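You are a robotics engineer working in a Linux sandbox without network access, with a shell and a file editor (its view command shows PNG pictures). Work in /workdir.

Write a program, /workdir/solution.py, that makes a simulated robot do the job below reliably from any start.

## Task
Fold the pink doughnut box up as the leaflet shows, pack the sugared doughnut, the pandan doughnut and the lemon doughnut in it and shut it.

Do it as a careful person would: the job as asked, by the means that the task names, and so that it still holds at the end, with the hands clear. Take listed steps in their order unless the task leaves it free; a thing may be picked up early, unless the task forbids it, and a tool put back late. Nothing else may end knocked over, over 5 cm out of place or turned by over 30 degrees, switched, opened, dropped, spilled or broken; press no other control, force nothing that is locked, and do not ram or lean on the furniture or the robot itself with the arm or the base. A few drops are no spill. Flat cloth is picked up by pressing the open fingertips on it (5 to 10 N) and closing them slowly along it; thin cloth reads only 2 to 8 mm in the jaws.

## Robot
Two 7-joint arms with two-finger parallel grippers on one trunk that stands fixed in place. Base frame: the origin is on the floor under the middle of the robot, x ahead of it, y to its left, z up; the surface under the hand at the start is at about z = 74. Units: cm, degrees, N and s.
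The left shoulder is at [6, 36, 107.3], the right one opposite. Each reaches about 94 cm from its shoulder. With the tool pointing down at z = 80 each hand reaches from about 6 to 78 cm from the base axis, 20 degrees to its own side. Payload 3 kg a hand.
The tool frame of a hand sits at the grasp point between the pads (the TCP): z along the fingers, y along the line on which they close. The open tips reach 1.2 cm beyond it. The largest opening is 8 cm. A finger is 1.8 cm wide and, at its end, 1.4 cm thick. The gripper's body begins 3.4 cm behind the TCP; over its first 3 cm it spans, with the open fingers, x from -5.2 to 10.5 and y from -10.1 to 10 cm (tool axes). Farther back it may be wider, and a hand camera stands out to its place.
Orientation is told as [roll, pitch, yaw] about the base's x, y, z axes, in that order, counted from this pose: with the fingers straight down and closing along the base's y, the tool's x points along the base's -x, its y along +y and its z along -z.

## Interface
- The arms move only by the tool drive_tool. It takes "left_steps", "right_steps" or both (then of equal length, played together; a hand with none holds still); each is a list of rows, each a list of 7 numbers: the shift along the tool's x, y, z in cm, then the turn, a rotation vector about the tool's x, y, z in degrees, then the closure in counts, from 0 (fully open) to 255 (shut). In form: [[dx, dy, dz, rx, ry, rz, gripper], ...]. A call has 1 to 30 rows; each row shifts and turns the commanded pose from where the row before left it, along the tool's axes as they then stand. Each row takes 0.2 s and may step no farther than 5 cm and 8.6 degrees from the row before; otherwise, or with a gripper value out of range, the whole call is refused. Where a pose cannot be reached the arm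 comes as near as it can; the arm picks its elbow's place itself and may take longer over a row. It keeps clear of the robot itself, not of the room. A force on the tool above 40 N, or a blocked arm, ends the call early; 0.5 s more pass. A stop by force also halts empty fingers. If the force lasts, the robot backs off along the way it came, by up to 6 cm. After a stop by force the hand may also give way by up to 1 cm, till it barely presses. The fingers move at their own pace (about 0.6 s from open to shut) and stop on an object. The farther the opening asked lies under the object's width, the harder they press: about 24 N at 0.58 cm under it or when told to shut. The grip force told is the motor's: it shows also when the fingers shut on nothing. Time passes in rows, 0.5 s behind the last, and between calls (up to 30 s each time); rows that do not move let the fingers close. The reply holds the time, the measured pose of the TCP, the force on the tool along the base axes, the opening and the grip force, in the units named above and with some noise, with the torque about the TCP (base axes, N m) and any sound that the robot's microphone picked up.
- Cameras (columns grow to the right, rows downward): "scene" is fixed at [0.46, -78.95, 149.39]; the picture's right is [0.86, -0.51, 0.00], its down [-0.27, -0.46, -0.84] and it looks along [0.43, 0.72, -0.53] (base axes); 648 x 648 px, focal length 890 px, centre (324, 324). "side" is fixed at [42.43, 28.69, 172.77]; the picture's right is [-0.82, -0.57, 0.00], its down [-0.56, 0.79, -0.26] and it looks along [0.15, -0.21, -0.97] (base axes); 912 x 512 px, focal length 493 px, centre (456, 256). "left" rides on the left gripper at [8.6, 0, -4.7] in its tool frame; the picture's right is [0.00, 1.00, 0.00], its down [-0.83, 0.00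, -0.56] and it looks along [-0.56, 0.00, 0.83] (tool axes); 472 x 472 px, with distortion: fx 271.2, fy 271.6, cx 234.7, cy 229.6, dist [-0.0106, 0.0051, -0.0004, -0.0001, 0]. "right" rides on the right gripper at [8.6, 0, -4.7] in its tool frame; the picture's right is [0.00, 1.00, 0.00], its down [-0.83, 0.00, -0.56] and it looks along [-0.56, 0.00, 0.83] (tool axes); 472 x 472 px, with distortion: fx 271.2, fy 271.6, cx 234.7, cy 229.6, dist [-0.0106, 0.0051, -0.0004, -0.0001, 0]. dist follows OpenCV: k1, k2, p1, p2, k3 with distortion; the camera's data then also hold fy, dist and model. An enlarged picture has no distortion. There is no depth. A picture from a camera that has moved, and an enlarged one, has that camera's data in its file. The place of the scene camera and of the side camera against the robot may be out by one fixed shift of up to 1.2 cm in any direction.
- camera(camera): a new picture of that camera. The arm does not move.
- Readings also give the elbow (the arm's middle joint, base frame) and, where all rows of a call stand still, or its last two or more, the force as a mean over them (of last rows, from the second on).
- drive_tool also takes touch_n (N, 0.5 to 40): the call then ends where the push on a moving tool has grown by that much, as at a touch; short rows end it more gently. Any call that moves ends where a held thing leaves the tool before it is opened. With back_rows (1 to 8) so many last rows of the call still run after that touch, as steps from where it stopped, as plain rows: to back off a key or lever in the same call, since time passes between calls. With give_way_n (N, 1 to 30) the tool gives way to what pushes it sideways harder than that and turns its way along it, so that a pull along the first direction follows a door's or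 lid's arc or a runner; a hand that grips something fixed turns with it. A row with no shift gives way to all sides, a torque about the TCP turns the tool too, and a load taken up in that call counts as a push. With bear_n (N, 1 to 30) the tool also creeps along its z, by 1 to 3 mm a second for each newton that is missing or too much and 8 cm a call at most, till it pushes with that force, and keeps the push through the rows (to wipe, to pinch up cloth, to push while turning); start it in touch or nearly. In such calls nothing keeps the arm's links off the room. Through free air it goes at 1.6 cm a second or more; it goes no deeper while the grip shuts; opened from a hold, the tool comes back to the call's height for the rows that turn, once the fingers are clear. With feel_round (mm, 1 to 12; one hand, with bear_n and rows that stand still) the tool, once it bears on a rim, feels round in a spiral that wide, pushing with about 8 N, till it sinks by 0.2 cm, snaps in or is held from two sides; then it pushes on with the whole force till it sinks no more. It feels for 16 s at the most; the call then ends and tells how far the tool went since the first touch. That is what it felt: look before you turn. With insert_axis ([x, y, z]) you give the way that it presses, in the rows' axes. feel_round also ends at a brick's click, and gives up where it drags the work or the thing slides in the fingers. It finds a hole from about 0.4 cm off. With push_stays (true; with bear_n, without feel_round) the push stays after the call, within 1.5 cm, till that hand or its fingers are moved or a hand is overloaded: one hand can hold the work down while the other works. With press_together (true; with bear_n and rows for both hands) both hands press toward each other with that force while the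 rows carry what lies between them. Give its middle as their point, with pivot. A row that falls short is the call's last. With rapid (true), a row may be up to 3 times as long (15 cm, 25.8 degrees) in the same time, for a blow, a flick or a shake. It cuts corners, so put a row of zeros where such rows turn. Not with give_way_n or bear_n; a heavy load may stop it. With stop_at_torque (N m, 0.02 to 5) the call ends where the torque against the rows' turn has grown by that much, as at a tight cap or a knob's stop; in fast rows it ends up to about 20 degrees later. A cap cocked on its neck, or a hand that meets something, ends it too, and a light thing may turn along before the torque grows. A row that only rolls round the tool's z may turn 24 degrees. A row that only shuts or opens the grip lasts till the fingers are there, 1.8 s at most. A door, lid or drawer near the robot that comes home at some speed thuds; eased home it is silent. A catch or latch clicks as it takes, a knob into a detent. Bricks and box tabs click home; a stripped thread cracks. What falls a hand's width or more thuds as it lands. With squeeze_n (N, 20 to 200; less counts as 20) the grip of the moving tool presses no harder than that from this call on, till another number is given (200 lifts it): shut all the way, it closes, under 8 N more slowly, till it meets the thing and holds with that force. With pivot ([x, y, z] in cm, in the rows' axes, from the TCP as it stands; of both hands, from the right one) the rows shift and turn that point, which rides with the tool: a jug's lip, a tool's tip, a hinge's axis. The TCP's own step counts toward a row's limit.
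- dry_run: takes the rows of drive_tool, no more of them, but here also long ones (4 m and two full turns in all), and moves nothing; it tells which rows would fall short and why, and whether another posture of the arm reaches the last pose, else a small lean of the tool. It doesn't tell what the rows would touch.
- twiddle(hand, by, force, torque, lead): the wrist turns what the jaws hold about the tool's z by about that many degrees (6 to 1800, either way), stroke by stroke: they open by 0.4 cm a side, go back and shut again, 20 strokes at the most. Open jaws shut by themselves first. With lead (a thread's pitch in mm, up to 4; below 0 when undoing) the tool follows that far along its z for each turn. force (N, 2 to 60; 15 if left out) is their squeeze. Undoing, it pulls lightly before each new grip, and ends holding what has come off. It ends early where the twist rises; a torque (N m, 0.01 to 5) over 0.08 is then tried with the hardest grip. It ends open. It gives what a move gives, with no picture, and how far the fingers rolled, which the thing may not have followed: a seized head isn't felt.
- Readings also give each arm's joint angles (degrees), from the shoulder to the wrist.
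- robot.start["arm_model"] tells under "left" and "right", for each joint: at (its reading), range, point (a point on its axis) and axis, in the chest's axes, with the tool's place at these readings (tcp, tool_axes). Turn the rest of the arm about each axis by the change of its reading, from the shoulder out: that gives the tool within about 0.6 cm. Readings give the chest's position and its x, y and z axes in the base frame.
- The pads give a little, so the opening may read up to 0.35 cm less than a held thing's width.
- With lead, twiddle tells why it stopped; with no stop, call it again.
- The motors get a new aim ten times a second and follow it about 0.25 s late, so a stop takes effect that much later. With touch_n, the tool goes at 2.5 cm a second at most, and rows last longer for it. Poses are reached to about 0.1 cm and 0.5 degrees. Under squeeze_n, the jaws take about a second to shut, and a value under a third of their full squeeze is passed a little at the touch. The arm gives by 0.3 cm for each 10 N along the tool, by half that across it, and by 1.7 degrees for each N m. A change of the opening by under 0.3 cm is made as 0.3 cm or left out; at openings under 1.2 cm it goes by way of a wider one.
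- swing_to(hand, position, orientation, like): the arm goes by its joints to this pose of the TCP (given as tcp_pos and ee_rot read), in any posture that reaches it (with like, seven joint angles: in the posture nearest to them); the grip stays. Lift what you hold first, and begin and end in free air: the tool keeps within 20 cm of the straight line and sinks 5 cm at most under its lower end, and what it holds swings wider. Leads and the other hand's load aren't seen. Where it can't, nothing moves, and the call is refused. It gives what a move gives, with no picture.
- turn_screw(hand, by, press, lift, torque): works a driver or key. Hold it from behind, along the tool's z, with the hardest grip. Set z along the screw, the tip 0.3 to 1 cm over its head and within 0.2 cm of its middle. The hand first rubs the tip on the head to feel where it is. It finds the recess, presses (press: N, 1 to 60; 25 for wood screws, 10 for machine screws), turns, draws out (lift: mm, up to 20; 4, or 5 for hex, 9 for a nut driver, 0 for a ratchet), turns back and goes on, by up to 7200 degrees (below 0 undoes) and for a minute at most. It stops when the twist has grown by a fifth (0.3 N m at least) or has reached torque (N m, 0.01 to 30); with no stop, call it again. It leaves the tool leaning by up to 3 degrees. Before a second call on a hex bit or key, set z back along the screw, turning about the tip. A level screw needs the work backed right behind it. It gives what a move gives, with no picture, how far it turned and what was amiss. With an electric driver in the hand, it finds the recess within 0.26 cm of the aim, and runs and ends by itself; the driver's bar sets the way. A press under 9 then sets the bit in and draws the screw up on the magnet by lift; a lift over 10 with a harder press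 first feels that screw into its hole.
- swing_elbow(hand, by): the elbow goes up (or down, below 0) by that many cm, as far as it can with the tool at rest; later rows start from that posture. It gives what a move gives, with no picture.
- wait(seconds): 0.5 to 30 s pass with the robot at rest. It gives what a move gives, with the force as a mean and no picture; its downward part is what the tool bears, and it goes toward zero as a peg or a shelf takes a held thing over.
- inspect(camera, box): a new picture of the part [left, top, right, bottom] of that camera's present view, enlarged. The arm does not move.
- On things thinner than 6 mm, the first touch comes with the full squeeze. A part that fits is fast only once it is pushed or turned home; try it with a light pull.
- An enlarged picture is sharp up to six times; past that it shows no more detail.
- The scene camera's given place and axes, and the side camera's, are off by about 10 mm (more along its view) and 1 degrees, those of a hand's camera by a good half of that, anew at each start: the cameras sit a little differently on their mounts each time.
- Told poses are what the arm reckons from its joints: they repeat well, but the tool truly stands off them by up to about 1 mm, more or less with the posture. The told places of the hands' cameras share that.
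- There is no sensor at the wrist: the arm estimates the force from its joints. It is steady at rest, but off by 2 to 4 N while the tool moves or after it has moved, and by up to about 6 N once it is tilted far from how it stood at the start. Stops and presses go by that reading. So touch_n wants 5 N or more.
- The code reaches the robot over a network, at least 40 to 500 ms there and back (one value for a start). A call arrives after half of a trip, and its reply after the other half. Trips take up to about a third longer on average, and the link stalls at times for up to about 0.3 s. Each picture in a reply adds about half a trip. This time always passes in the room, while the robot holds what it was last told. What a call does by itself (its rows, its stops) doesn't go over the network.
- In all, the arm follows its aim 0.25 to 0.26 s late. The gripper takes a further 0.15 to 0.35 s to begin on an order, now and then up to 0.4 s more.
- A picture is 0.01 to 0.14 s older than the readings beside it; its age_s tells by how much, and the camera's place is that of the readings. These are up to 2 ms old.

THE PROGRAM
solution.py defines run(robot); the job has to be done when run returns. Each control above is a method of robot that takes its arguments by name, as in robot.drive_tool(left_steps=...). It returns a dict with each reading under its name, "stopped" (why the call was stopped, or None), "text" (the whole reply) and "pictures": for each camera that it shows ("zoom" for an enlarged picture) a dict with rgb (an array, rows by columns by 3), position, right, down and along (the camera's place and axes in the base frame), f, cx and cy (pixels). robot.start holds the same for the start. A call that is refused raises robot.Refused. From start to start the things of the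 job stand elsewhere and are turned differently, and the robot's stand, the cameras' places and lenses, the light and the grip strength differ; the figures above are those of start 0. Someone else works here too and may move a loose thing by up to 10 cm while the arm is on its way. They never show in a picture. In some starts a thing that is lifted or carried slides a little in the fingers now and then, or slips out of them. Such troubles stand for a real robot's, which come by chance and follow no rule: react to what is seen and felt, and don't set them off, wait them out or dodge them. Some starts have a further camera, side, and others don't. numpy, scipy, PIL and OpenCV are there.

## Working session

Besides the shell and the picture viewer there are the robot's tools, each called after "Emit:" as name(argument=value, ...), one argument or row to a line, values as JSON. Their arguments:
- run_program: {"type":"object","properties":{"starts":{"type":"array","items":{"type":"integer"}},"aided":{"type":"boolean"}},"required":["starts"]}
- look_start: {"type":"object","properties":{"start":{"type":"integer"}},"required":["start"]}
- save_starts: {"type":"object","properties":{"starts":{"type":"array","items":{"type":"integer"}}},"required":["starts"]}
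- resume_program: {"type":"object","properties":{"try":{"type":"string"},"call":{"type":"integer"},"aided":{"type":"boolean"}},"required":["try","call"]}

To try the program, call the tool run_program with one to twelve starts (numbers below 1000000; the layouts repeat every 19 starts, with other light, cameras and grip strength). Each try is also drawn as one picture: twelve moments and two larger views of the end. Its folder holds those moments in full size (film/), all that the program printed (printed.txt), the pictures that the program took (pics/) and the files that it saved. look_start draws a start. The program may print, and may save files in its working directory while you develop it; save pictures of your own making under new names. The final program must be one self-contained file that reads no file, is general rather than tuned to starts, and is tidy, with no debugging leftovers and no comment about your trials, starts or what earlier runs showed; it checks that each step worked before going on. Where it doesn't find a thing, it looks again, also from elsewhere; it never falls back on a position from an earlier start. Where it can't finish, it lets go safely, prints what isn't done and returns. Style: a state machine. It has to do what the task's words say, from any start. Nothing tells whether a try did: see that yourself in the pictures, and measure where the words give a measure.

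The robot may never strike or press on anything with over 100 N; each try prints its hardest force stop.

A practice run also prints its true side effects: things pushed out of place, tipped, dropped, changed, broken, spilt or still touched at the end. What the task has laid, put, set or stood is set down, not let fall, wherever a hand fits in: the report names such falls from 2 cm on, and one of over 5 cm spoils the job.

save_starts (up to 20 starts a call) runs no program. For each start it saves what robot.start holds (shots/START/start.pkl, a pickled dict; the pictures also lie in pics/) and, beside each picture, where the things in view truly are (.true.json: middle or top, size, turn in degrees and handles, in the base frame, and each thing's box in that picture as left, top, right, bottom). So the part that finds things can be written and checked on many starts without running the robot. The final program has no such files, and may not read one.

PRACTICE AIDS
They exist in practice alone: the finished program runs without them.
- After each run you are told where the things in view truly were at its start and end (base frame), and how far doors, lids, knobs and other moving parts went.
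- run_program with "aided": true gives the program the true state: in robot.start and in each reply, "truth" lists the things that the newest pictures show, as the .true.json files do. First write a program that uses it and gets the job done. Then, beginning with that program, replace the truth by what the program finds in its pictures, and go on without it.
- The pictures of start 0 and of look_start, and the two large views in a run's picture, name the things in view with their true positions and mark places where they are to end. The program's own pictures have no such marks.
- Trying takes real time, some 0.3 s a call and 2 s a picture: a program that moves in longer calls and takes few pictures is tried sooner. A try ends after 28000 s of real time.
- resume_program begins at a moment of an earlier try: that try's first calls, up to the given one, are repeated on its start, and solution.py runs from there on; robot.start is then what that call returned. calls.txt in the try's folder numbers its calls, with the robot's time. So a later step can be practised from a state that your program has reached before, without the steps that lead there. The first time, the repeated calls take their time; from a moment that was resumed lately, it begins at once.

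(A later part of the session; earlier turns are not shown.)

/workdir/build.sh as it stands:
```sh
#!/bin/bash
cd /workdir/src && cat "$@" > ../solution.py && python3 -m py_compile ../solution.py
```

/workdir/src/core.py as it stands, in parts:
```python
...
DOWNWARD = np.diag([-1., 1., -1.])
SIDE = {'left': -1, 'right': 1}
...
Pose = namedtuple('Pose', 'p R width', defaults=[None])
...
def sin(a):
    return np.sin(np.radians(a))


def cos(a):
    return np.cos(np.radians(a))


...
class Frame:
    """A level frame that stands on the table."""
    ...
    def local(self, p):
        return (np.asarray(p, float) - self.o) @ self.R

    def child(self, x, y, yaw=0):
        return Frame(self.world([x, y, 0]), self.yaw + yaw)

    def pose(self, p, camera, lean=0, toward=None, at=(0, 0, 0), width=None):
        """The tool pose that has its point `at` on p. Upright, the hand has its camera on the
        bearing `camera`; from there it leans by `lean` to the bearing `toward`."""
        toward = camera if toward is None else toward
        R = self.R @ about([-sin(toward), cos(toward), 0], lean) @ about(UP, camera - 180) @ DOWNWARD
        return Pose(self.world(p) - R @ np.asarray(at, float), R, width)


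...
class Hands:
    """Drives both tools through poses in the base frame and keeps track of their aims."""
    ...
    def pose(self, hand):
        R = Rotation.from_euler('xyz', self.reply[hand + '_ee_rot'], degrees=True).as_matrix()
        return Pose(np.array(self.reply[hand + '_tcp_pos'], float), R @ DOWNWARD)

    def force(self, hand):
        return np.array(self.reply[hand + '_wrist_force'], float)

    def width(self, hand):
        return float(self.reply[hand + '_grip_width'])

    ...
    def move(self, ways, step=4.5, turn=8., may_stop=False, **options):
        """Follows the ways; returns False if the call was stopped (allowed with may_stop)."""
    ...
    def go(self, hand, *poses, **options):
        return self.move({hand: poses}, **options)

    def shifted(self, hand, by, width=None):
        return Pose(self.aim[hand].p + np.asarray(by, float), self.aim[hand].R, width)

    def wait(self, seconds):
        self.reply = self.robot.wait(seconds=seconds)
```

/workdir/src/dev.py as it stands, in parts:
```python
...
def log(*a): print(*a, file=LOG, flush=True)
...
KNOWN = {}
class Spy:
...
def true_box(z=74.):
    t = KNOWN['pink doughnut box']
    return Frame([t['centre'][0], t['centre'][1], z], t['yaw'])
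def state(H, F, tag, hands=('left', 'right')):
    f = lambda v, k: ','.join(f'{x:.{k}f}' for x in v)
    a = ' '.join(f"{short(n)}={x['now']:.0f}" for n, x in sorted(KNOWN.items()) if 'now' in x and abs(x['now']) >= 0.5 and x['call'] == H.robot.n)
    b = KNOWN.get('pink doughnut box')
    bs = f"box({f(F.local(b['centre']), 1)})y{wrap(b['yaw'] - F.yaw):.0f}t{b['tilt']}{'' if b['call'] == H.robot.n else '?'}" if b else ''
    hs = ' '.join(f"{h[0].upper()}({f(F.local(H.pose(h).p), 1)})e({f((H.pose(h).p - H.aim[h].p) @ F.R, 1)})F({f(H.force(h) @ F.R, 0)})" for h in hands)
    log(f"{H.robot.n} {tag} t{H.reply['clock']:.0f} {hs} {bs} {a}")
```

```bash
cd /workdir; cat runs/018*/log.txt | cut -c1-400
```

```text
52,26,-143  l1A l1B l1A l1A l1C l1B  ok  ok |  ok  ok  ok  ok  ok  ok  ok  ok |
45,29,-116  l1A l1A l1A l1A  ok  ok  ok  ok | l2D  ok l2D  ok l3A  ok  ok  ok |
40,4,-85    r4A r4A r4A  ok  ok  ok  ok  ok | l1A l1A r1C r1C l4A  ok  ok  ok |
47,15,-56   r4A r4A r4A  ok  ok  ok  ok  ok | l1A l1A l1A l1A l4A  ok  ok  ok |
42,20,-73   r4A r4A r4A  ok  ok  ok  ok  ok | l1A l1A l1A l1A  ok l1E l4A l1E |
43,26,-90    ok  ok  ok  ok  ok  ok  ok  ok | l1D l1D l1D l1D l1E l1E l1F l1D |
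51,22,-108  l1A l1A l1A l1C  ok  ok  ok  ok |  ok  ok  ok  ok  ok  ok  ok  ok |
54,27,-67   r4A r4A r4A  ok  ok  ok  ok  ok | r1A l1A l1A r1B r1G r1G r5G r5G |
48,20,-115  l1B l1A l1A l1A  ok  ok  ok  ok |  ok  ok  ok  ok  ok  ok  ok  ok |
59,25,-126  l1A l1A l1A l1A r4A  ok  ok  ok | r1G r1G  ok  ok  ok  ok  ok  ok |
54,26,-108  l1C l1A l1A l2C  ok  ok  ok  ok | r1G r1G r5G r5G  ok  ok  ok  ok |
56,30,-14   r4A r4A r4A  ok  ok  ok  ok  ok | l1A r1A l1A l1A r1B l1A l1A l1A |
44,18,-135  l5C l1A l1A  ok  ok  ok  ok  ok |  ok  ok  ok  ok  ok  ok  ok  ok |
43,23,-99   l1C l1A l1A l1A  ok  ok  ok  ok | l2E l1E l2E l1E l2E l1D l1A l1E |
48,14,-30   r4A r4A r4A  ok  ok  ok  ok  ok | l1A l1A l1A l1A l1A l1A l1A  ok |
48,14,-71   r4A r4A r4A  ok  ok  ok  ok  ok | l1A l1A l1A l1A  ok  ok  ok  ok |
45,27,-117  l1A l1A l1A l1A  ok  ok  ok  ok | l2D  ok l2D  ok l2A  ok  ok  ok |
45,19,-126  l1A l1A l1A l1A  ok  ok  ok  ok |  ok  ok  ok  ok  ok  ok  ok  ok |
51,24,-56   r4A r4A r4A  ok  ok  ok  ok  ok | l1A l1A l1A l1A r5G r5G r5G r5G |
{'the arm would meet the other arm': 0, 'joint 7 at its end (1 is at the shoulder)': 1, 'joint 2, 7 at its end (1 is at the shoulder)': 2, "the arm would meet the robot's body": 3, 'joint 2, 4 at its end (1 is at the shoulder)': 4, 'joint 4 at its end (1 is at the shoulder)': 5, 'the arm is stretched': 6}
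```

```bash
cd /workdir/src && cat > exp.py <<'EOF'
TIP = 1.25
FACE = (-0.88, 0, TIP); ROUND = (-0.43, 0, 0.80)
PARK = {'left': Pose(np.array([48., 45, 104]), DOWNWARD), 'right': Pose(np.array([48., -20, 104]), DOWNWARD)}
def lift(H, hand, hinge, R, first, top, box):
    def face(x, z): return hinge.pose([x, 0, z], 0, at=FACE, width=0)
    i0 = 0.75
    H.go(hand, face(R + 0.8, 8), face(R + 0.8, 1))
    H.go(hand, face(R + 0.8, -0.03), face(R - i0, -0.03), step=0.3); state(H, box, 'push', [hand])
    n = int(first / 0.2)
    H.go(hand, *[face((R - i0) * cos(a), (R - i0) * sin(a)) for a in np.degrees(np.linspace(0, first / R, n + 1)[1:])]); state(H, box, 'first', [hand])
    H.go(hand, face(R + 0.5, first), step=0.4); state(H, box, 'rel', [hand])
    H.go(hand, face(R + 0.5, -0.03), face(R - i0, -0.03), step=0.4); state(H, box, 'push', [hand])
    d = first * 0.4
    a0 = np.degrees(d / R)
    A = np.arange(a0, top + .1, np.degrees(0.35 / R))
    for part in np.array_split(A, 4):
        H.go(hand, *[face((R - i0) * cos(a), max(0, (R - i0) * sin(a) - d - np.clip((a - 40) / 30, 0, 1) * (1.3 - d if d < 1.3 else 0))) for a in part]); state(H, box, f'arc{part[-1]:.0f}', [hand])
def drag(H, box, goal, spot):
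    g = lambda F, z, w: F.pose([-3, -5.75, z], 180, width=w)
    H.go('left', g(box, 26, 4), g(box, 9, 4)); H.go('left', g(box, 4.6, 4), g(box, 4.6, 0), step=1.5); state(H, box, f'pinch {H.width("left")}', ['left'])
    mid = lambda yaw: Frame(spot, yaw).child(0, -5.5)
    H.go('left', *[g(mid(y), 4.6, 0) for y in np.linspace(box.yaw, goal.yaw, 20)], g(goal, 4.6, 0), step=1.5); state(H, goal, 'dragged', ['left'])
    H.go('left', g(goal, 4.6, 4)); H.go('left', g(goal, 12, 4), g(goal, 26, 4)); state(H, goal, 'left', ['left'])
def run(robot):
    H = Hands(Spy(robot)); box = true_box()
    H.move({h: [PARK[h]] for h in SIDE})
    hold = lambda X, Y, z: box.pose([X, Y, z], 135, 25, width=8)
    front = box.child(3.5, -5.65, -90)
    H.move({'left': [hold(-3, 0, 20), hold(-3, 0, 2.5)], 'right': [front.pose([9, 0, 20], 0, width=0), front.pose([8, 0, 8], 0)]})
    H.go('left', hold(-3, 0, 1.0), step=0.4); state(H, box, 'hold')
    lift(H, 'right', front, 6.5, 1.4, 50, box)
    H.go('right', H.shifted('right', front.R @ [4, 0, -1.5]), step=0.8); state(H, box, 'rest', ['right'])
    H.go('left', hold(-3, 0, 3), hold(-4, 9.5, 3)); H.go('left', hold(-4, 9.5, 1.0), step=0.4); box = true_box(); front = box.child(3.5, -5.65, -90)
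    def push(a, r=5.2):
        return front.pose([r * cos(a) + .575 * sin(a), 0, .125 + r * sin(a) - .575 * cos(a)], 0, np.clip((a - 60) * .6, 0, 15), at=ROUND)
    def face(x, z): return front.pose([x, 0, z], 0, at=FACE)
    H.go('right', face(7, 1.3), *[face(6.2 * cos(a), 6.2 * sin(a) - 1.3) for a in np.arange(27, 80, 4)], step=0.6); state(H, box, 'up', ['right'])
    def cyc(top, t=0):
        H.go('right', *[push(a) for a in np.arange(85, top + 1, 5)], step=1); state(H, box, f'to{top}', ['right'])
        if t: H.wait(t)
        H.go('right', *[push(a) for a in np.arange(top - 5, 79, -10)], face(6.2 * cos(50), 3.6), step=1.2); state(H, box, 'back', ['right'])
    cyc(130); cyc(130); cyc(130, 30); cyc(150); cyc(150, 30); cyc(155)
    H.move({'right': [H.shifted('right', [0, 0, 20]), PARK['right']], 'left': [hold(-4, 9.5, 22), PARK['left']]})
    A = Frame([48, 18, 74], 0)
    drag(H, true_box(), A, [47, 29, 74])
    box = true_box(); back = box.child(-2, 5.65, 90)
    hr = lambda z: box.pose([-2, 0.5, z], -90, 8, width=8)
    H.move({'left': [back.pose([25, 0, 26], 0, width=0), back.pose([25, 0, 12], 0)], 'right': [PARK['right'], hr(22)]})
    H.go('right', hr(10)); H.go('right', hr(2.5), step=1.5); state(H, box, 'over'); H.go('right', hr(1.0), step=0.4); state(H, box, 'hold')
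    lift(H, 'left', back, 23.35, 3.0, 80, box)
    H.go('left', *[back.pose([23 * cos(a) + 1, 0, 23 * sin(a) - 1.5], 0, at=FACE) for a in range(75, 24, -10)], step=2); state(H, box, 'rest')
    H.move({'right': [hr(22), PARK['right']], 'left': [H.shifted('left', [0, 3, 20]), PARK['left']]}); state(H, box, 'end')
EOF
../build.sh core.py dev.py exp.py
```

```text
(no output)
```

Emit:
run_program(
  starts=[5],
  aided=true,
)

```text
start 5: the program crashed; ended at 19 s after 8 calls; force stops 1, the hardest at 40 N; side effects: donut box is still touched; picture: runs/019_start5/film.png
truly, at the start (base frame, cm): pink doughnut box middle [43.1, 25.9, 74.1], turned -90.0 degrees; sugared doughnut middle [41.5, -21.7, 76.3], turned -46.0 degrees; pink doughnut box inside top [43.5, 25.9, 74.3], turned -90.0 degrees; pandan doughnut middle [47.8, -15.5, 76.3], turned -46.0 degrees; lemon doughnut middle [54.1, -9.4, 76.3], turned -46.0 degrees; pink doughnut box front wall middle [34.2, 25.8, 74.1], turned to 0.0 degrees (shut 90.0, open 0.0); pink doughnut box back wall middle [52.0, 25.9, 74.1], turned to -0.0 degrees (shut 90.0, open 0.0); pink doughnut box left outer wall middle [43.0, 40.0, 74.1], turned to -0.0 degrees (shut 90.0, open 0.0); serving board middle [47.8, -15.5, 74.6], turned -46.0 degrees; pink doughnut box left front ear middle [34.3, 38.8, 74.1], turned to -0.0 degrees (shut 90.0, open 0.0); pink doughnut box left back ear middle [51.8, 38.9, 74.1], turned to 0.0 degrees (shut 90.0, open 0.0); pink doughnut box left wall top middle [43.0, 43.5, 74.1], turned to 0.0 degrees (shut 90.0, open 0.0); pink doughnut box right outer wall middle [43.2, 11.8, 74.1], turned to -0.0 degrees (shut 90.0, open 0.0); pink doughnut box left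 inner wall middle [43.0, 47.1, 74.1], turned to 0.0 degrees (shut 90.0, open 0.0); pink doughnut box right front ear middle [34.4, 12.8, 74.1], turned to -0.0 degrees (shut 90.0, open 0.0); pink doughnut box lid middle [60.7, 25.9, 74.1], turned to -0.0 degrees (shut 90.0, open 0.0)
truly, at the end (base frame, cm): pink doughnut box middle [43.4, 25.9, 74.1], turned -89.0 degrees; sugared doughnut middle [41.5, -21.7, 76.3], turned -46.0 degrees; pink doughnut box inside top [43.8, 25.9, 74.3], turned -89.0 degrees; pandan doughnut middle [47.8, -15.5, 76.3], turned -46.0 degrees; lemon doughnut middle [54.1, -9.4, 76.3], turned -46.0 degrees; pink doughnut box front wall middle [34.5, 25.7, 74.2], turned to 0.1 degrees (shut 90.0, open 0.0); pink doughnut box back wall middle [52.3, 26.0, 74.2], turned to 0.0 degrees (shut 90.0, open 0.0); pink doughnut box right front ear middle [34.9, 12.7, 74.2], turned to 0.0 degrees (shut 90.0, open 0.0); pink doughnut box left outer wall middle [43.2, 40.0, 74.2], turned to 0.0 degrees (shut 90.0, open 0.0); pink doughnut box left back ear middle [51.9, 39.0, 74.2], turned to 0.0 degrees (shut 90.0, open 0.0); pink doughnut box left front ear middle [34.4, 38.7, 74.2], turned to 0.0 degrees (shut 90.0, open 0.0); pink doughnut box left wall top middle [43.1, 43.6, 74.2], turned to -0.0 degrees (shut 90.0, open 0.0); pink doughnut box right outer wall middle [43.6, 11.8, 74.2], turned to 0.1 degrees (shut 90.0, open 0.0); pink doughnut box lid middle [61.0, 26.2, 74.2], turned to -0.0 degrees (shut 90.0, open 0.0); pink doughnut box left inner wall middle [43.0, 47.1, 74.2], turned to -0.0 degrees (shut 90.0, open 0.0); pink doughnut box right back ear middle [52.4, 13.0, 74.2], turned to 0.0 degrees (shut 90.0, open 0.0)
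truly, parts that move: pink doughnut box front wall turns from 90 (shut) to 0 (open) degrees: 0 at the start, 0 to 7.2 on the way, 0.1 at the end; pink doughnut box back wall turns from 90 (shut) to 0 (open) degrees: -0 at the start, -0 to -0 on the way, 0 at the end; pink doughnut box left outer wall turns from 90 (shut) to 0 (open) degrees: -0 at the start, -0 to -0 on the way, 0 at the end; pink doughnut box left front ear turns from 90 (shut) to 0 (open) degrees: -0 at the start, -0 to -0 on the way, 0 at the end; pink doughnut box left back ear turns from 90 (shut) to 0 (open) degrees: 0 at the start, 0 to 0 on the way, 0 at the end; pink doughnut box left wall top turns from 90 (shut) to 0 (open) degrees: 0 at the start, 0 to 0 on the way, -0 at the end; pink doughnut box right outer wall turns from 90 (shut) to 0 (open) degrees: -0 at the start, -0 to 0.1 on the way, 0.1 at the end; pink doughnut box left inner wall turns from 90 (shut) to 0 (open) degrees: 0 at the start, 0 to 0 on the way, -0 at the end
Traceback (most recent call last):
  File "solution.py", line 197, in run
    lift(H, 'right', front, 6.5, 1.4, 50, box)
    ~~~~^^^^^^^^^^^^^^^^^^^^^^^^^^^^^^^^^^^^^^
  File "solution.py", line 178, in lift
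    H.go(hand, face(R + 0.5, -0.03), face(R - i0, -0.03), step=0.4); state(H, box, 'push', [hand])
    ~~~~^^^^^^^^^^^^^^^^^^^^^^^^^^^^^^^^^^^^^^^^^^^^^^^^^^^^^^^^^^^
  File "solution.py", line 127, in go
    return self.move({hand: poses}, **options)
           ~~~~~~~~~^^^^^^^^^^^^^^^^^^^^^^^^^^
  File "solution.py", line 116, in move
    raise Trouble(self.reply['stopped'] or 'a pose is out of reach')
<run_path>.Trouble: stopped in row 7 (right hand): the force on the tool passed its limit at 40 N (the readings are from after the stop); the commanded pose is now the measured one
```

```bash
cd /workdir; cat runs/019*/log.txt | cut -c1-300
```

```text
3 hold t9 L(-2.9,0.0,1.8)e(0.1,0.0,0.8)F(-1,-8,25) R(3.4,-13.8,7.9)e(-0.1,-0.1,-0.1)F(2,0,-1) box(0.1,-0.0,0.1)y0t0 
5 push t13 R(3.4,-12.7,1.3)e(-0.1,-0.5,0.1)F(5,-10,7) box(0.0,0.2,0.1)y1t0 
6 first t15 R(3.5,-12.6,2.2)e(0.0,-0.4,-0.3)F(1,-5,-2) box(0.0,0.3,0.1)y1t0 front=7
7 rel t17 R(3.4,-13.7,2.6)e(-0.1,-0.2,-0.0)F(0,2,-0) box(0.0,0.3,0.1)y1t0 
   ! 8 stopped in row 7 (right hand): the force on the tool passed its limit at 40 N (the readings are from after the stop); the commanded pose is now the measured one
```

```bash
cd /workdir/src && cat > exp.py <<'EOF'
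TIP = 1.25
FACE = (-0.88, 0, TIP)
PARK = {'left': Pose(np.array([48., 45, 104]), DOWNWARD), 'right': Pose(np.array([48., -20, 104]), DOWNWARD)}
def run(robot):
    H = Hands(Spy(robot)); box = true_box()
    H.move({h: [PARK[h]] for h in SIDE})
    hold = lambda z: box.pose([-4, 0, z], 150, 25, width=8)
    front = box.child(4.5, -5.65, -90)
    H.move({'left': [hold(20), hold(2.5)], 'right': [front.pose([9, 0, 20], 0, width=0), front.pose([8, 0, 8], 0)]})
    R = 6.5
    for kind, i0, z0 in (('x', .9, 0), ('x', 1.3, 0), ('x', 1.3, .08), ('x', 1.3, -.08), ('y', .9, 0), ('y', 1.3, 0), ('y', 1.3, 0.08)):
        try:
            H.go('left', hold(2.0), hold(1.0), step=0.2)
            front = true_box().child(4.5, -5.65, -90)
            def face(x, z): return front.pose([x, 0, z], 0, at=FACE, width=0) if kind == 'x' else front.pose([x, 0, z], 90, at=(0, -1.38, TIP), width=0)
            H.go('right', face(R + .8, 3), face(R + .5, .6))
            H.go('right', face(R + .5, z0), face(R - i0, z0), step=0.15)
            out = []
            def note():
                w = KNOWN['pink doughnut box front wall']; b = KNOWN['pink doughnut box']
                p = H.pose('right'); tip = front.local(p.p + p.R @ (FACE if kind == 'x' else (0, -1.38, TIP))); F = H.force('right') @ front.R
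                out.append(f"a{w['now']:.1f} t{b['tilt']} m{.25 + R * sin(w['now']) - tip[2]:.2f} N{F[0]:.0f} V{F[2]:.0f} s{front.local(b['centre'])[0] + 5.65:.1f}")
            note()
            for a0 in (0, 6, 12):
                H.go('right', *[face((R - i0) * cos(a), z0 + (R - i0) * sin(a)) for a in a0 + np.array([1.5, 3, 4.5, 6])]); note()
            log(kind, i0, z0, ' | '.join(out))
            H.go('right', *[face((R - i0) * cos(a), z0 + (R - i0) * sin(a)) for a in (15, 12, 9, 6, 3)], face(R + .5, .4), face(R + 1, 3), step=0.4)
        except Trouble as e:
            log(kind, i0, z0, 'trouble', out)
            H.go('right', H.shifted('right', front.R @ [1.5, 0, 2]))
EOF
../build.sh core.py dev.py exp.py
```

```text
(no output)
```

Emit:
run_program(
  starts=[13],
  aided=true,
)

```text
start 13: the program ran to its end; ended at 75 s after 36 calls; force stops 5, the hardest at 40 N; side effects: donut box is still touched; donut box front is still touched; picture: runs/020_start13/film.png
truly, at the start (base frame, cm): pink doughnut box middle [43.2, 23.1, 74.1], turned -99.0 degrees; sugared doughnut middle [35.0, -21.2, 76.3], turned -118.0 degrees; pink doughnut box inside top [43.6, 23.0, 74.3], turned -99.0 degrees; pandan doughnut middle [42.8, -25.2, 76.3], turned -118.0 degrees; lemon doughnut middle [50.6, -29.3, 76.3], turned -118.0 degrees; pink doughnut box left lid wing middle [62.6, 32.2, 74.1], turned to 0.0 degrees (shut 90.0, open 0.0); pink doughnut box lid middle [60.7, 20.2, 74.1], turned to -0.0 degrees (shut 90.0, open 0.0); pink doughnut box left back ear middle [54.0, 34.5, 74.1], turned to 0.0 degrees (shut 90.0, open 0.0); pink doughnut box back wall middle [52.0, 21.6, 74.1], turned to -0.0 degrees (shut 90.0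, open 0.0); pink doughnut box tuck flap middle [68.9, 18.9, 74.1], turned to -0.0 degrees (shut 90.0, open 0.0); pink doughnut box left outer wall middle [45.5, 37.0, 74.1], turned to -0.0 degrees (shut 90.0, open 0.0); pink doughnut box left wall top middle [46.1, 40.5, 74.1], turned to 0.0 degrees (shut 90.0, open 0.0); pink doughnut box right lid wing middle [58.7, 8.3, 74.1], turned to 0.0 degrees (shut 90.0, open 0.0); pink doughnut box left inner wall middle [46.7, 44.0, 74.1], turned to 0.0 degrees (shut 90.0, open 0.0); pink doughnut box right back ear middle [49.8, 8.8, 74.1], turned to 0.0 degrees (shut 90.0, open 0.0); leaflet middle [87.6, 21.4, 87.3], turned -89.0 degrees
truly, at the end (base frame, cm): pink doughnut box middle [46.2, 23.8, 74.1], turned -91.0 degrees; sugared doughnut middle [35.0, -21.2, 76.3], turned -118.0 degrees; pink doughnut box inside top [46.6, 23.8, 74.3], turned -91.0 degrees; pandan doughnut middle [42.8, -25.2, 76.3], turned -118.0 degrees; lemon doughnut middle [50.6, -29.3, 76.3], turned -118.0 degrees; pink doughnut box front wall middle [37.4, 23.9, 74.2], turned to 0.0 degrees (shut 90.0, open 0.0); pink doughnut box right front ear middle [37.2, 10.9, 74.2], turned to 0.0 degrees (shut 90.0, open 0.0); pink doughnut box left outer wall middle [46.5, 37.9, 74.2], turned to 0.0 degrees (shut 90.0, open 0.0); pink doughnut box left front ear middle [37.7, 36.9, 74.2], turned to 0.0 degrees (shut 90.0, open 0.0); pink doughnut box back wall middle [55.2, 23.6, 74.1], turned to 0.0 degrees (shut 90.0, open 0.0); pink doughnut box left wall top middle [46.6, 41.5, 74.2], turned to -0.0 degrees (shut 90.0, open 0.0); pink doughnut box left back ear middle [55.3, 36.6, 74.2], turned to 0.0 degrees (shut 90.0, open 0.0); pink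 doughnut box right outer wall middle [46.0, 9.7, 74.2], turned to 0.0 degrees (shut 90.0, open 0.0); pink doughnut box left inner wall middle [46.6, 45.0, 74.2], turned to -0.0 degrees (shut 90.0, open 0.0); pink doughnut box right back ear middle [54.8, 10.6, 74.2], turned to 0.0 degrees (shut 90.0, open 0.0); pink doughnut box right wall top middle [45.9, 6.1, 74.2], turned to 0.0 degrees (shut 90.0, open 0.0)
truly, parts that move: pink doughnut box left lid wing turns from 90 (shut) to 0 (open) degrees: 0 at the start, 0 to 0 on the way, 0 at the end; pink doughnut box lid turns from 90 (shut) to 0 (open) degrees: -0 at the start, -0 to -0 on the way, 0 at the end; pink doughnut box left back ear turns from 90 (shut) to 0 (open) degrees: 0 at the start, 0 to 0 on the way, 0 at the end; pink doughnut box back wall turns from 90 (shut) to 0 (open) degrees: -0 at the start, -0 to -0 on the way, 0 at the end; pink doughnut box tuck flap turns from 90 (shut) to 0 (open) degrees: -0 at the start, -0 to -0 on the way, -0 at the end; pink doughnut box left outer wall turns from 90 (shut) to 0 (open) degrees: -0 at the start, -0 to -0 on the way, 0 at the end; pink doughnut box left wall top turns from 90 (shut) to 0 (open) degrees: 0 at the start, 0 to 0 on the way, -0 at the end; pink doughnut box right lid wing turns from 90 (shut) to 0 (open) degrees: 0 at the start, 0 to 0 on the way, 0 at the end
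```

```bash
cd /workdir; cat runs/020*/log.txt | cut -c1-300
```

```text
x 0.9 0 a0.0 t0 m0.26 N9 V2 s-0.4 | a4.3 t0 m0.28 N6 V-2 s-0.4 | a7.6 t0 m0.09 N5 V-1 s-0.5 | a0.0 t0 m-1.40 N1 V-0 s-0.5
x 1.3 0 a0.0 t0 m0.25 N12 V2 s-0.7 | a3.1 t0 m0.24 N9 V-1 s-0.8 | a7.5 t0 m0.21 N9 V-2 s-0.8 | a11.3 t0 m0.15 N8 V-2 s-0.8
   ! 19 stopped in row 16 (left hand): the force on the tool passed its limit at 40 N (the readings are from after the stop); the commanded pose is now the measured one
x 1.3 0.08 trouble ['a0.0 t0 m0.25 N12 V2 s-0.7', 'a3.1 t0 m0.24 N9 V-1 s-0.8', 'a7.5 t0 m0.21 N9 V-2 s-0.8', 'a11.3 t0 m0.15 N8 V-2 s-0.8']
   ! 23 stopped in row 14 (left hand): the force on the tool passed its limit at 40 N (the readings are from after the stop); the commanded pose is now the measured one
x 1.3 -0.08 trouble ['a0.0 t0 m0.25 N12 V2 s-0.7', 'a3.1 t0 m0.24 N9 V-1 s-0.8', 'a7.5 t0 m0.21 N9 V-2 s-0.8', 'a11.3 t0 m0.15 N8 V-2 s-0.8']
   ! 27 stopped in row 14 (left hand): the force on the tool passed its limit at 40 N (the readings are from after the stop); the commanded pose is now the measured one
y 0.9 0 trouble ['a0.0 t0 m0.25 N12 V2 s-0.7', 'a3.1 t0 m0.24 N9 V-1 s-0.8', 'a7.5 t0 m0.21 N9 V-2 s-0.8', 'a11.3 t0 m0.15 N8 V-2 s-0.8']
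   ! 31 stopped in row 15 (left hand): the force on the tool passed its limit at 40 N (the readings are from after the stop); the commanded pose is now the measured one
y 1.3 0 trouble ['a0.0 t0 m0.25 N12 V2 s-0.7', 'a3.1 t0 m0.24 N9 V-1 s-0.8', 'a7.5 t0 m0.21 N9 V-2 s-0.8', 'a11.3 t0 m0.15 N8 V-2 s-0.8']
   ! 35 stopped in row 15 (left hand): the force on the tool passed its limit at 40 N (the readings are from after the stop); the commanded pose is now the measured one
y 1.3 0.08 trouble ['a0.0 t0 m0.25 N12 V2 s-0.7', 'a3.1 t0 m0.24 N9 V-1 s-0.8', 'a7.5 t0 m0.21 N9 V-2 s-0.8', 'a11.3 t0 m0.15 N8 V-2 s-0.8']
```

```bash
cd /workdir/src && cat > exp.py <<'EOF'
TIP = 1.25
PARK = {'left': Pose(np.array([48., 45, 104]), DOWNWARD), 'right': Pose(np.array([48., -20, 104]), DOWNWARD)}
def run(robot):
    H = Hands(Spy(robot)); box = true_box()
    H.move({h: [PARK[h]] for h in SIDE})
    R = 6.5; first = True
    for w, X, i0, h in ((0, 2.8, .9, .55), (0, 2.8, .7, .55), (0, 2.8, 1.1, .55), (0, 2.8, .9, .75), (4, 0, .9, .6), (4, 0, .7, .6), (0, 2.8, .9, .55)):
        box = true_box(); front = box.child(X, -5.65, -90); out = []
        hold = lambda z: box.pose([-2.5, 0, z], 135, 25, width=8)
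        half = w / 2 + 1.38; yaw = np.degrees(np.arcsin(0.2 / half)); roll = np.degrees(np.arcsin(h / 2 / half))
        # k=+1: corner on the hinge frame's +y side
        def corner(k, x, z, yw, rl): return front.pose([x, k * half, z], yw, rl, -90, at=(-0.88, -k * half, TIP), width=w)
        def note(k):
            wl = KNOWN['pink doughnut box front wall']; b = KNOWN['pink doughnut box']
            p = H.pose('right'); tip = front.local(p.p + p.R @ (-0.88, -k * half, TIP)); F = H.force('right') @ front.R
            out.append(f"a{wl['now']:.1f} m{R * sin(wl['now']) - tip[2]:.2f} N{F[0]:.0f} V{F[2]:.0f} s{front.local(b['centre'])[0] + 5.65:.1f}")
        try:
            if first: H.move({'left': [hold(20), hold(2.5)], 'right': [front.pose([9, 0, 20], 0, width=0), front.pose([8, 0, 8], 0)]})
            first = False
            H.go('left', hold(2.2), hold(1.2), step=0.2)
            H.go('right', corner(1, R + .8, 3, yaw, 0), corner(1, R + .5, .5, yaw, 0))
            H.go('right', corner(1, R + .5, -.03, yaw, 0), corner(1, R - i0, -.03, yaw, 0), step=0.15); note(1)
            H.go('right', corner(1, R - i0, h + .2, yaw, roll), step=0.2); note(1)
            H.go('right', corner(1, R - i0, h + .2, 0, roll), corner(-1, R - i0, .2, -yaw, roll), turn=3); note(-1)
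            a0 = np.degrees(h / R)
            path = lambda a: corner(-1, (R - i0) * cos(a), .2 + (R - i0) * (sin(a) - sin(a0)), -yaw, roll)
            for A in ((7, 9, 11), (13, 15, 17, 19)):
                H.go('right', *[path(a) for a in A]); note(-1)
            log(w, i0, h, f"hold{H.force('left')[2]:.0f}", ' | '.join(out))
            H.go('right', *[path(a) for a in (15, 11, 7)], corner(-1, R + .5, .3, -yaw, roll), corner(-1, R + 1, 3, 0, 0), step=0.3)
        except Trouble as e:
            log(w, i0, h, 'trouble', out)
            H.go('right', H.shifted('right', front.R @ [1.5, 0, 2]))
EOF
../build.sh core.py dev.py exp.py
```

```text
(no output)
```

Emit:
run_program(
  starts=[13],
  aided=true,
)

```text
start 13: the program ran to its end; ended at 89 s after 43 calls; force stops 4, the hardest at 40 N; side effects: none; picture: runs/021_start13/film.png
truly, at the start (base frame, cm): pink doughnut box middle [43.2, 23.1, 74.1], turned -99.0 degrees; sugared doughnut middle [35.0, -21.2, 76.3], turned -118.0 degrees; pink doughnut box inside top [43.6, 23.0, 74.3], turned -99.0 degrees; pandan doughnut middle [42.8, -25.2, 76.3], turned -118.0 degrees; lemon doughnut middle [50.6, -29.3, 76.3], turned -118.0 degrees; pink doughnut box left lid wing middle [62.6, 32.2, 74.1], turned to 0.0 degrees (shut 90.0, open 0.0); pink doughnut box lid middle [60.7, 20.2, 74.1], turned to -0.0 degrees (shut 90.0, open 0.0); pink doughnut box left back ear middle [54.0, 34.5, 74.1], turned to 0.0 degrees (shut 90.0, open 0.0); pink doughnut box back wall middle [52.0, 21.6, 74.1], turned to -0.0 degrees (shut 90.0, open 0.0); pink doughnut box tuck flap middle [68.9, 18.9, 74.1], turned to -0.0 degrees (shut 90.0, open 0.0); pink doughnut box left outer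 wall middle [45.5, 37.0, 74.1], turned to -0.0 degrees (shut 90.0, open 0.0); pink doughnut box left wall top middle [46.1, 40.5, 74.1], turned to 0.0 degrees (shut 90.0, open 0.0); pink doughnut box right lid wing middle [58.7, 8.3, 74.1], turned to 0.0 degrees (shut 90.0, open 0.0); pink doughnut box left inner wall middle [46.7, 44.0, 74.1], turned to 0.0 degrees (shut 90.0, open 0.0); pink doughnut box right back ear middle [49.8, 8.8, 74.1], turned to 0.0 degrees (shut 90.0, open 0.0); leaflet middle [87.6, 21.4, 87.3], turned -89.0 degrees
truly, at the end (base frame, cm): pink doughnut box middle [46.5, 23.4, 74.1], turned -93.0 degrees; sugared doughnut middle [35.0, -21.2, 76.3], turned -118.0 degrees; pink doughnut box inside top [46.9, 23.3, 74.3], turned -93.0 degrees; pandan doughnut middle [42.8, -25.2, 76.3], turned -118.0 degrees; lemon doughnut middle [50.6, -29.3, 76.3], turned -118.0 degrees; pink doughnut box front wall middle [37.6, 23.8, 74.3], turned to 1.8 degrees (shut 90.0, open 0.0); pink doughnut box back wall middle [55.4, 22.9, 74.1], turned to 0.0 degrees (shut 90.0, open 0.0); pink doughnut box left outer wall middle [47.3, 37.4, 74.2], turned to 0.0 degrees (shut 90.0, open 0.0); pink doughnut box right front ear middle [37.1, 10.8, 74.3], turned to 0.0 degrees (shut 90.0, open 0.0); pink doughnut box left front ear middle [38.4, 36.8, 74.3], turned to 0.0 degrees (shut 90.0, open 0.0); pink doughnut box left back ear middle [55.9, 35.9, 74.2], turned to 0.0 degrees (shut 90.0, open 0.0); pink doughnut box left wall top middle [47.4, 41.0, 74.2], turned to 0.0 degrees (shut 90.0, open 0.0); pink doughnut box right outer wall middle [45.8, 9.3, 74.2], turned to 0.1 degrees (shut 90.0, open 0.0); pink doughnut box right back ear middle [54.6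, 9.9, 74.2], turned to 0.0 degrees (shut 90.0, open 0.0); pink doughnut box lid middle [64.1, 22.4, 74.2], turned to 0.0 degrees (shut 90.0, open 0.0); pink doughnut box left inner wall middle [47.6, 44.5, 74.2], turned to 0.0 degrees (shut 90.0, open 0.0)
truly, parts that move: pink doughnut box left lid wing turns from 90 (shut) to 0 (open) degrees: 0 at the start, 0 to 0 on the way, 0 at the end; pink doughnut box lid turns from 90 (shut) to 0 (open) degrees: -0 at the start, -0 to -0 on the way, 0 at the end; pink doughnut box left back ear turns from 90 (shut) to 0 (open) degrees: 0 at the start, 0 to 0 on the way, 0 at the end; pink doughnut box back wall turns from 90 (shut) to 0 (open) degrees: -0 at the start, -0 to -0 on the way, 0 at the end; pink doughnut box tuck flap turns from 90 (shut) to 0 (open) degrees: -0 at the start, -0 to -0 on the way, -0 at the end; pink doughnut box left outer wall turns from 90 (shut) to 0 (open) degrees: -0 at the start, -0 to 0.1 on the way, 0 at the end; pink doughnut box left wall top turns from 90 (shut) to 0 (open) degrees: 0 at the start, 0 to 0 on the way, 0 at the end; pink doughnut box right lid wing turns from 90 (shut) to 0 (open) degrees: 0 at the start, 0 to 0 on the way, 0 at the end
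```

```bash
cd /workdir; cat runs/021*/log.txt | cut -c1-300
```

```text
0 0.9 0.55 hold12 a0.0 m0.04 N9 V4 s-0.3 | a4.3 m-0.04 N5 V-1 s-0.5 | a4.5 m0.50 N5 V2 s-0.6 | a8.7 m0.51 N5 V-2 s-0.6 | a14.7 m0.49 N7 V-4 s-0.6
0 0.7 0.55 hold13 a0.4 m0.08 N10 V5 s-0.2 | a4.6 m-0.01 N4 V-1 s-0.4 | a4.5 m0.50 N6 V-0 s-0.4 | a8.8 m0.51 N4 V-4 s-0.4 | a15.6 m0.49 N5 V-4 s-0.4
   ! 22 stopped in row 2 (left hand): the force on the tool passed its limit at 40 N (the readings are from after the stop); the commanded pose is now the measured one
0 1.1 0.55 trouble ['a1.5 m0.20 N10 V5 s-0.3']
   ! 26 stopped in row 14 (left hand): the force on the tool passed its limit at 40 N (the readings are from after the stop); the commanded pose is now the measured one
0 0.9 0.75 trouble []
4 0.9 0.6 hold15 a1.3 m0.16 N9 V2 s-0.3 | a7.0 m0.15 N5 V-0 s-0.4 | a6.4 m0.72 N6 V-0 s-0.4 | a10.4 m0.71 N7 V-1 s-0.4 | a17.1 m0.70 N7 V-3 s-0.4
   ! 38 stopped in row 12 (left hand): the force on the tool passed its limit at 40 N (the readings are from after the stop); the commanded pose is now the measured one
4 0.7 0.6 trouble []
   ! 42 stopped in row 14 (left hand): the force on the tool passed its limit at 40 N (the readings are from after the stop); the commanded pose is now the measured one
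0 0.9 0.55 trouble []
```

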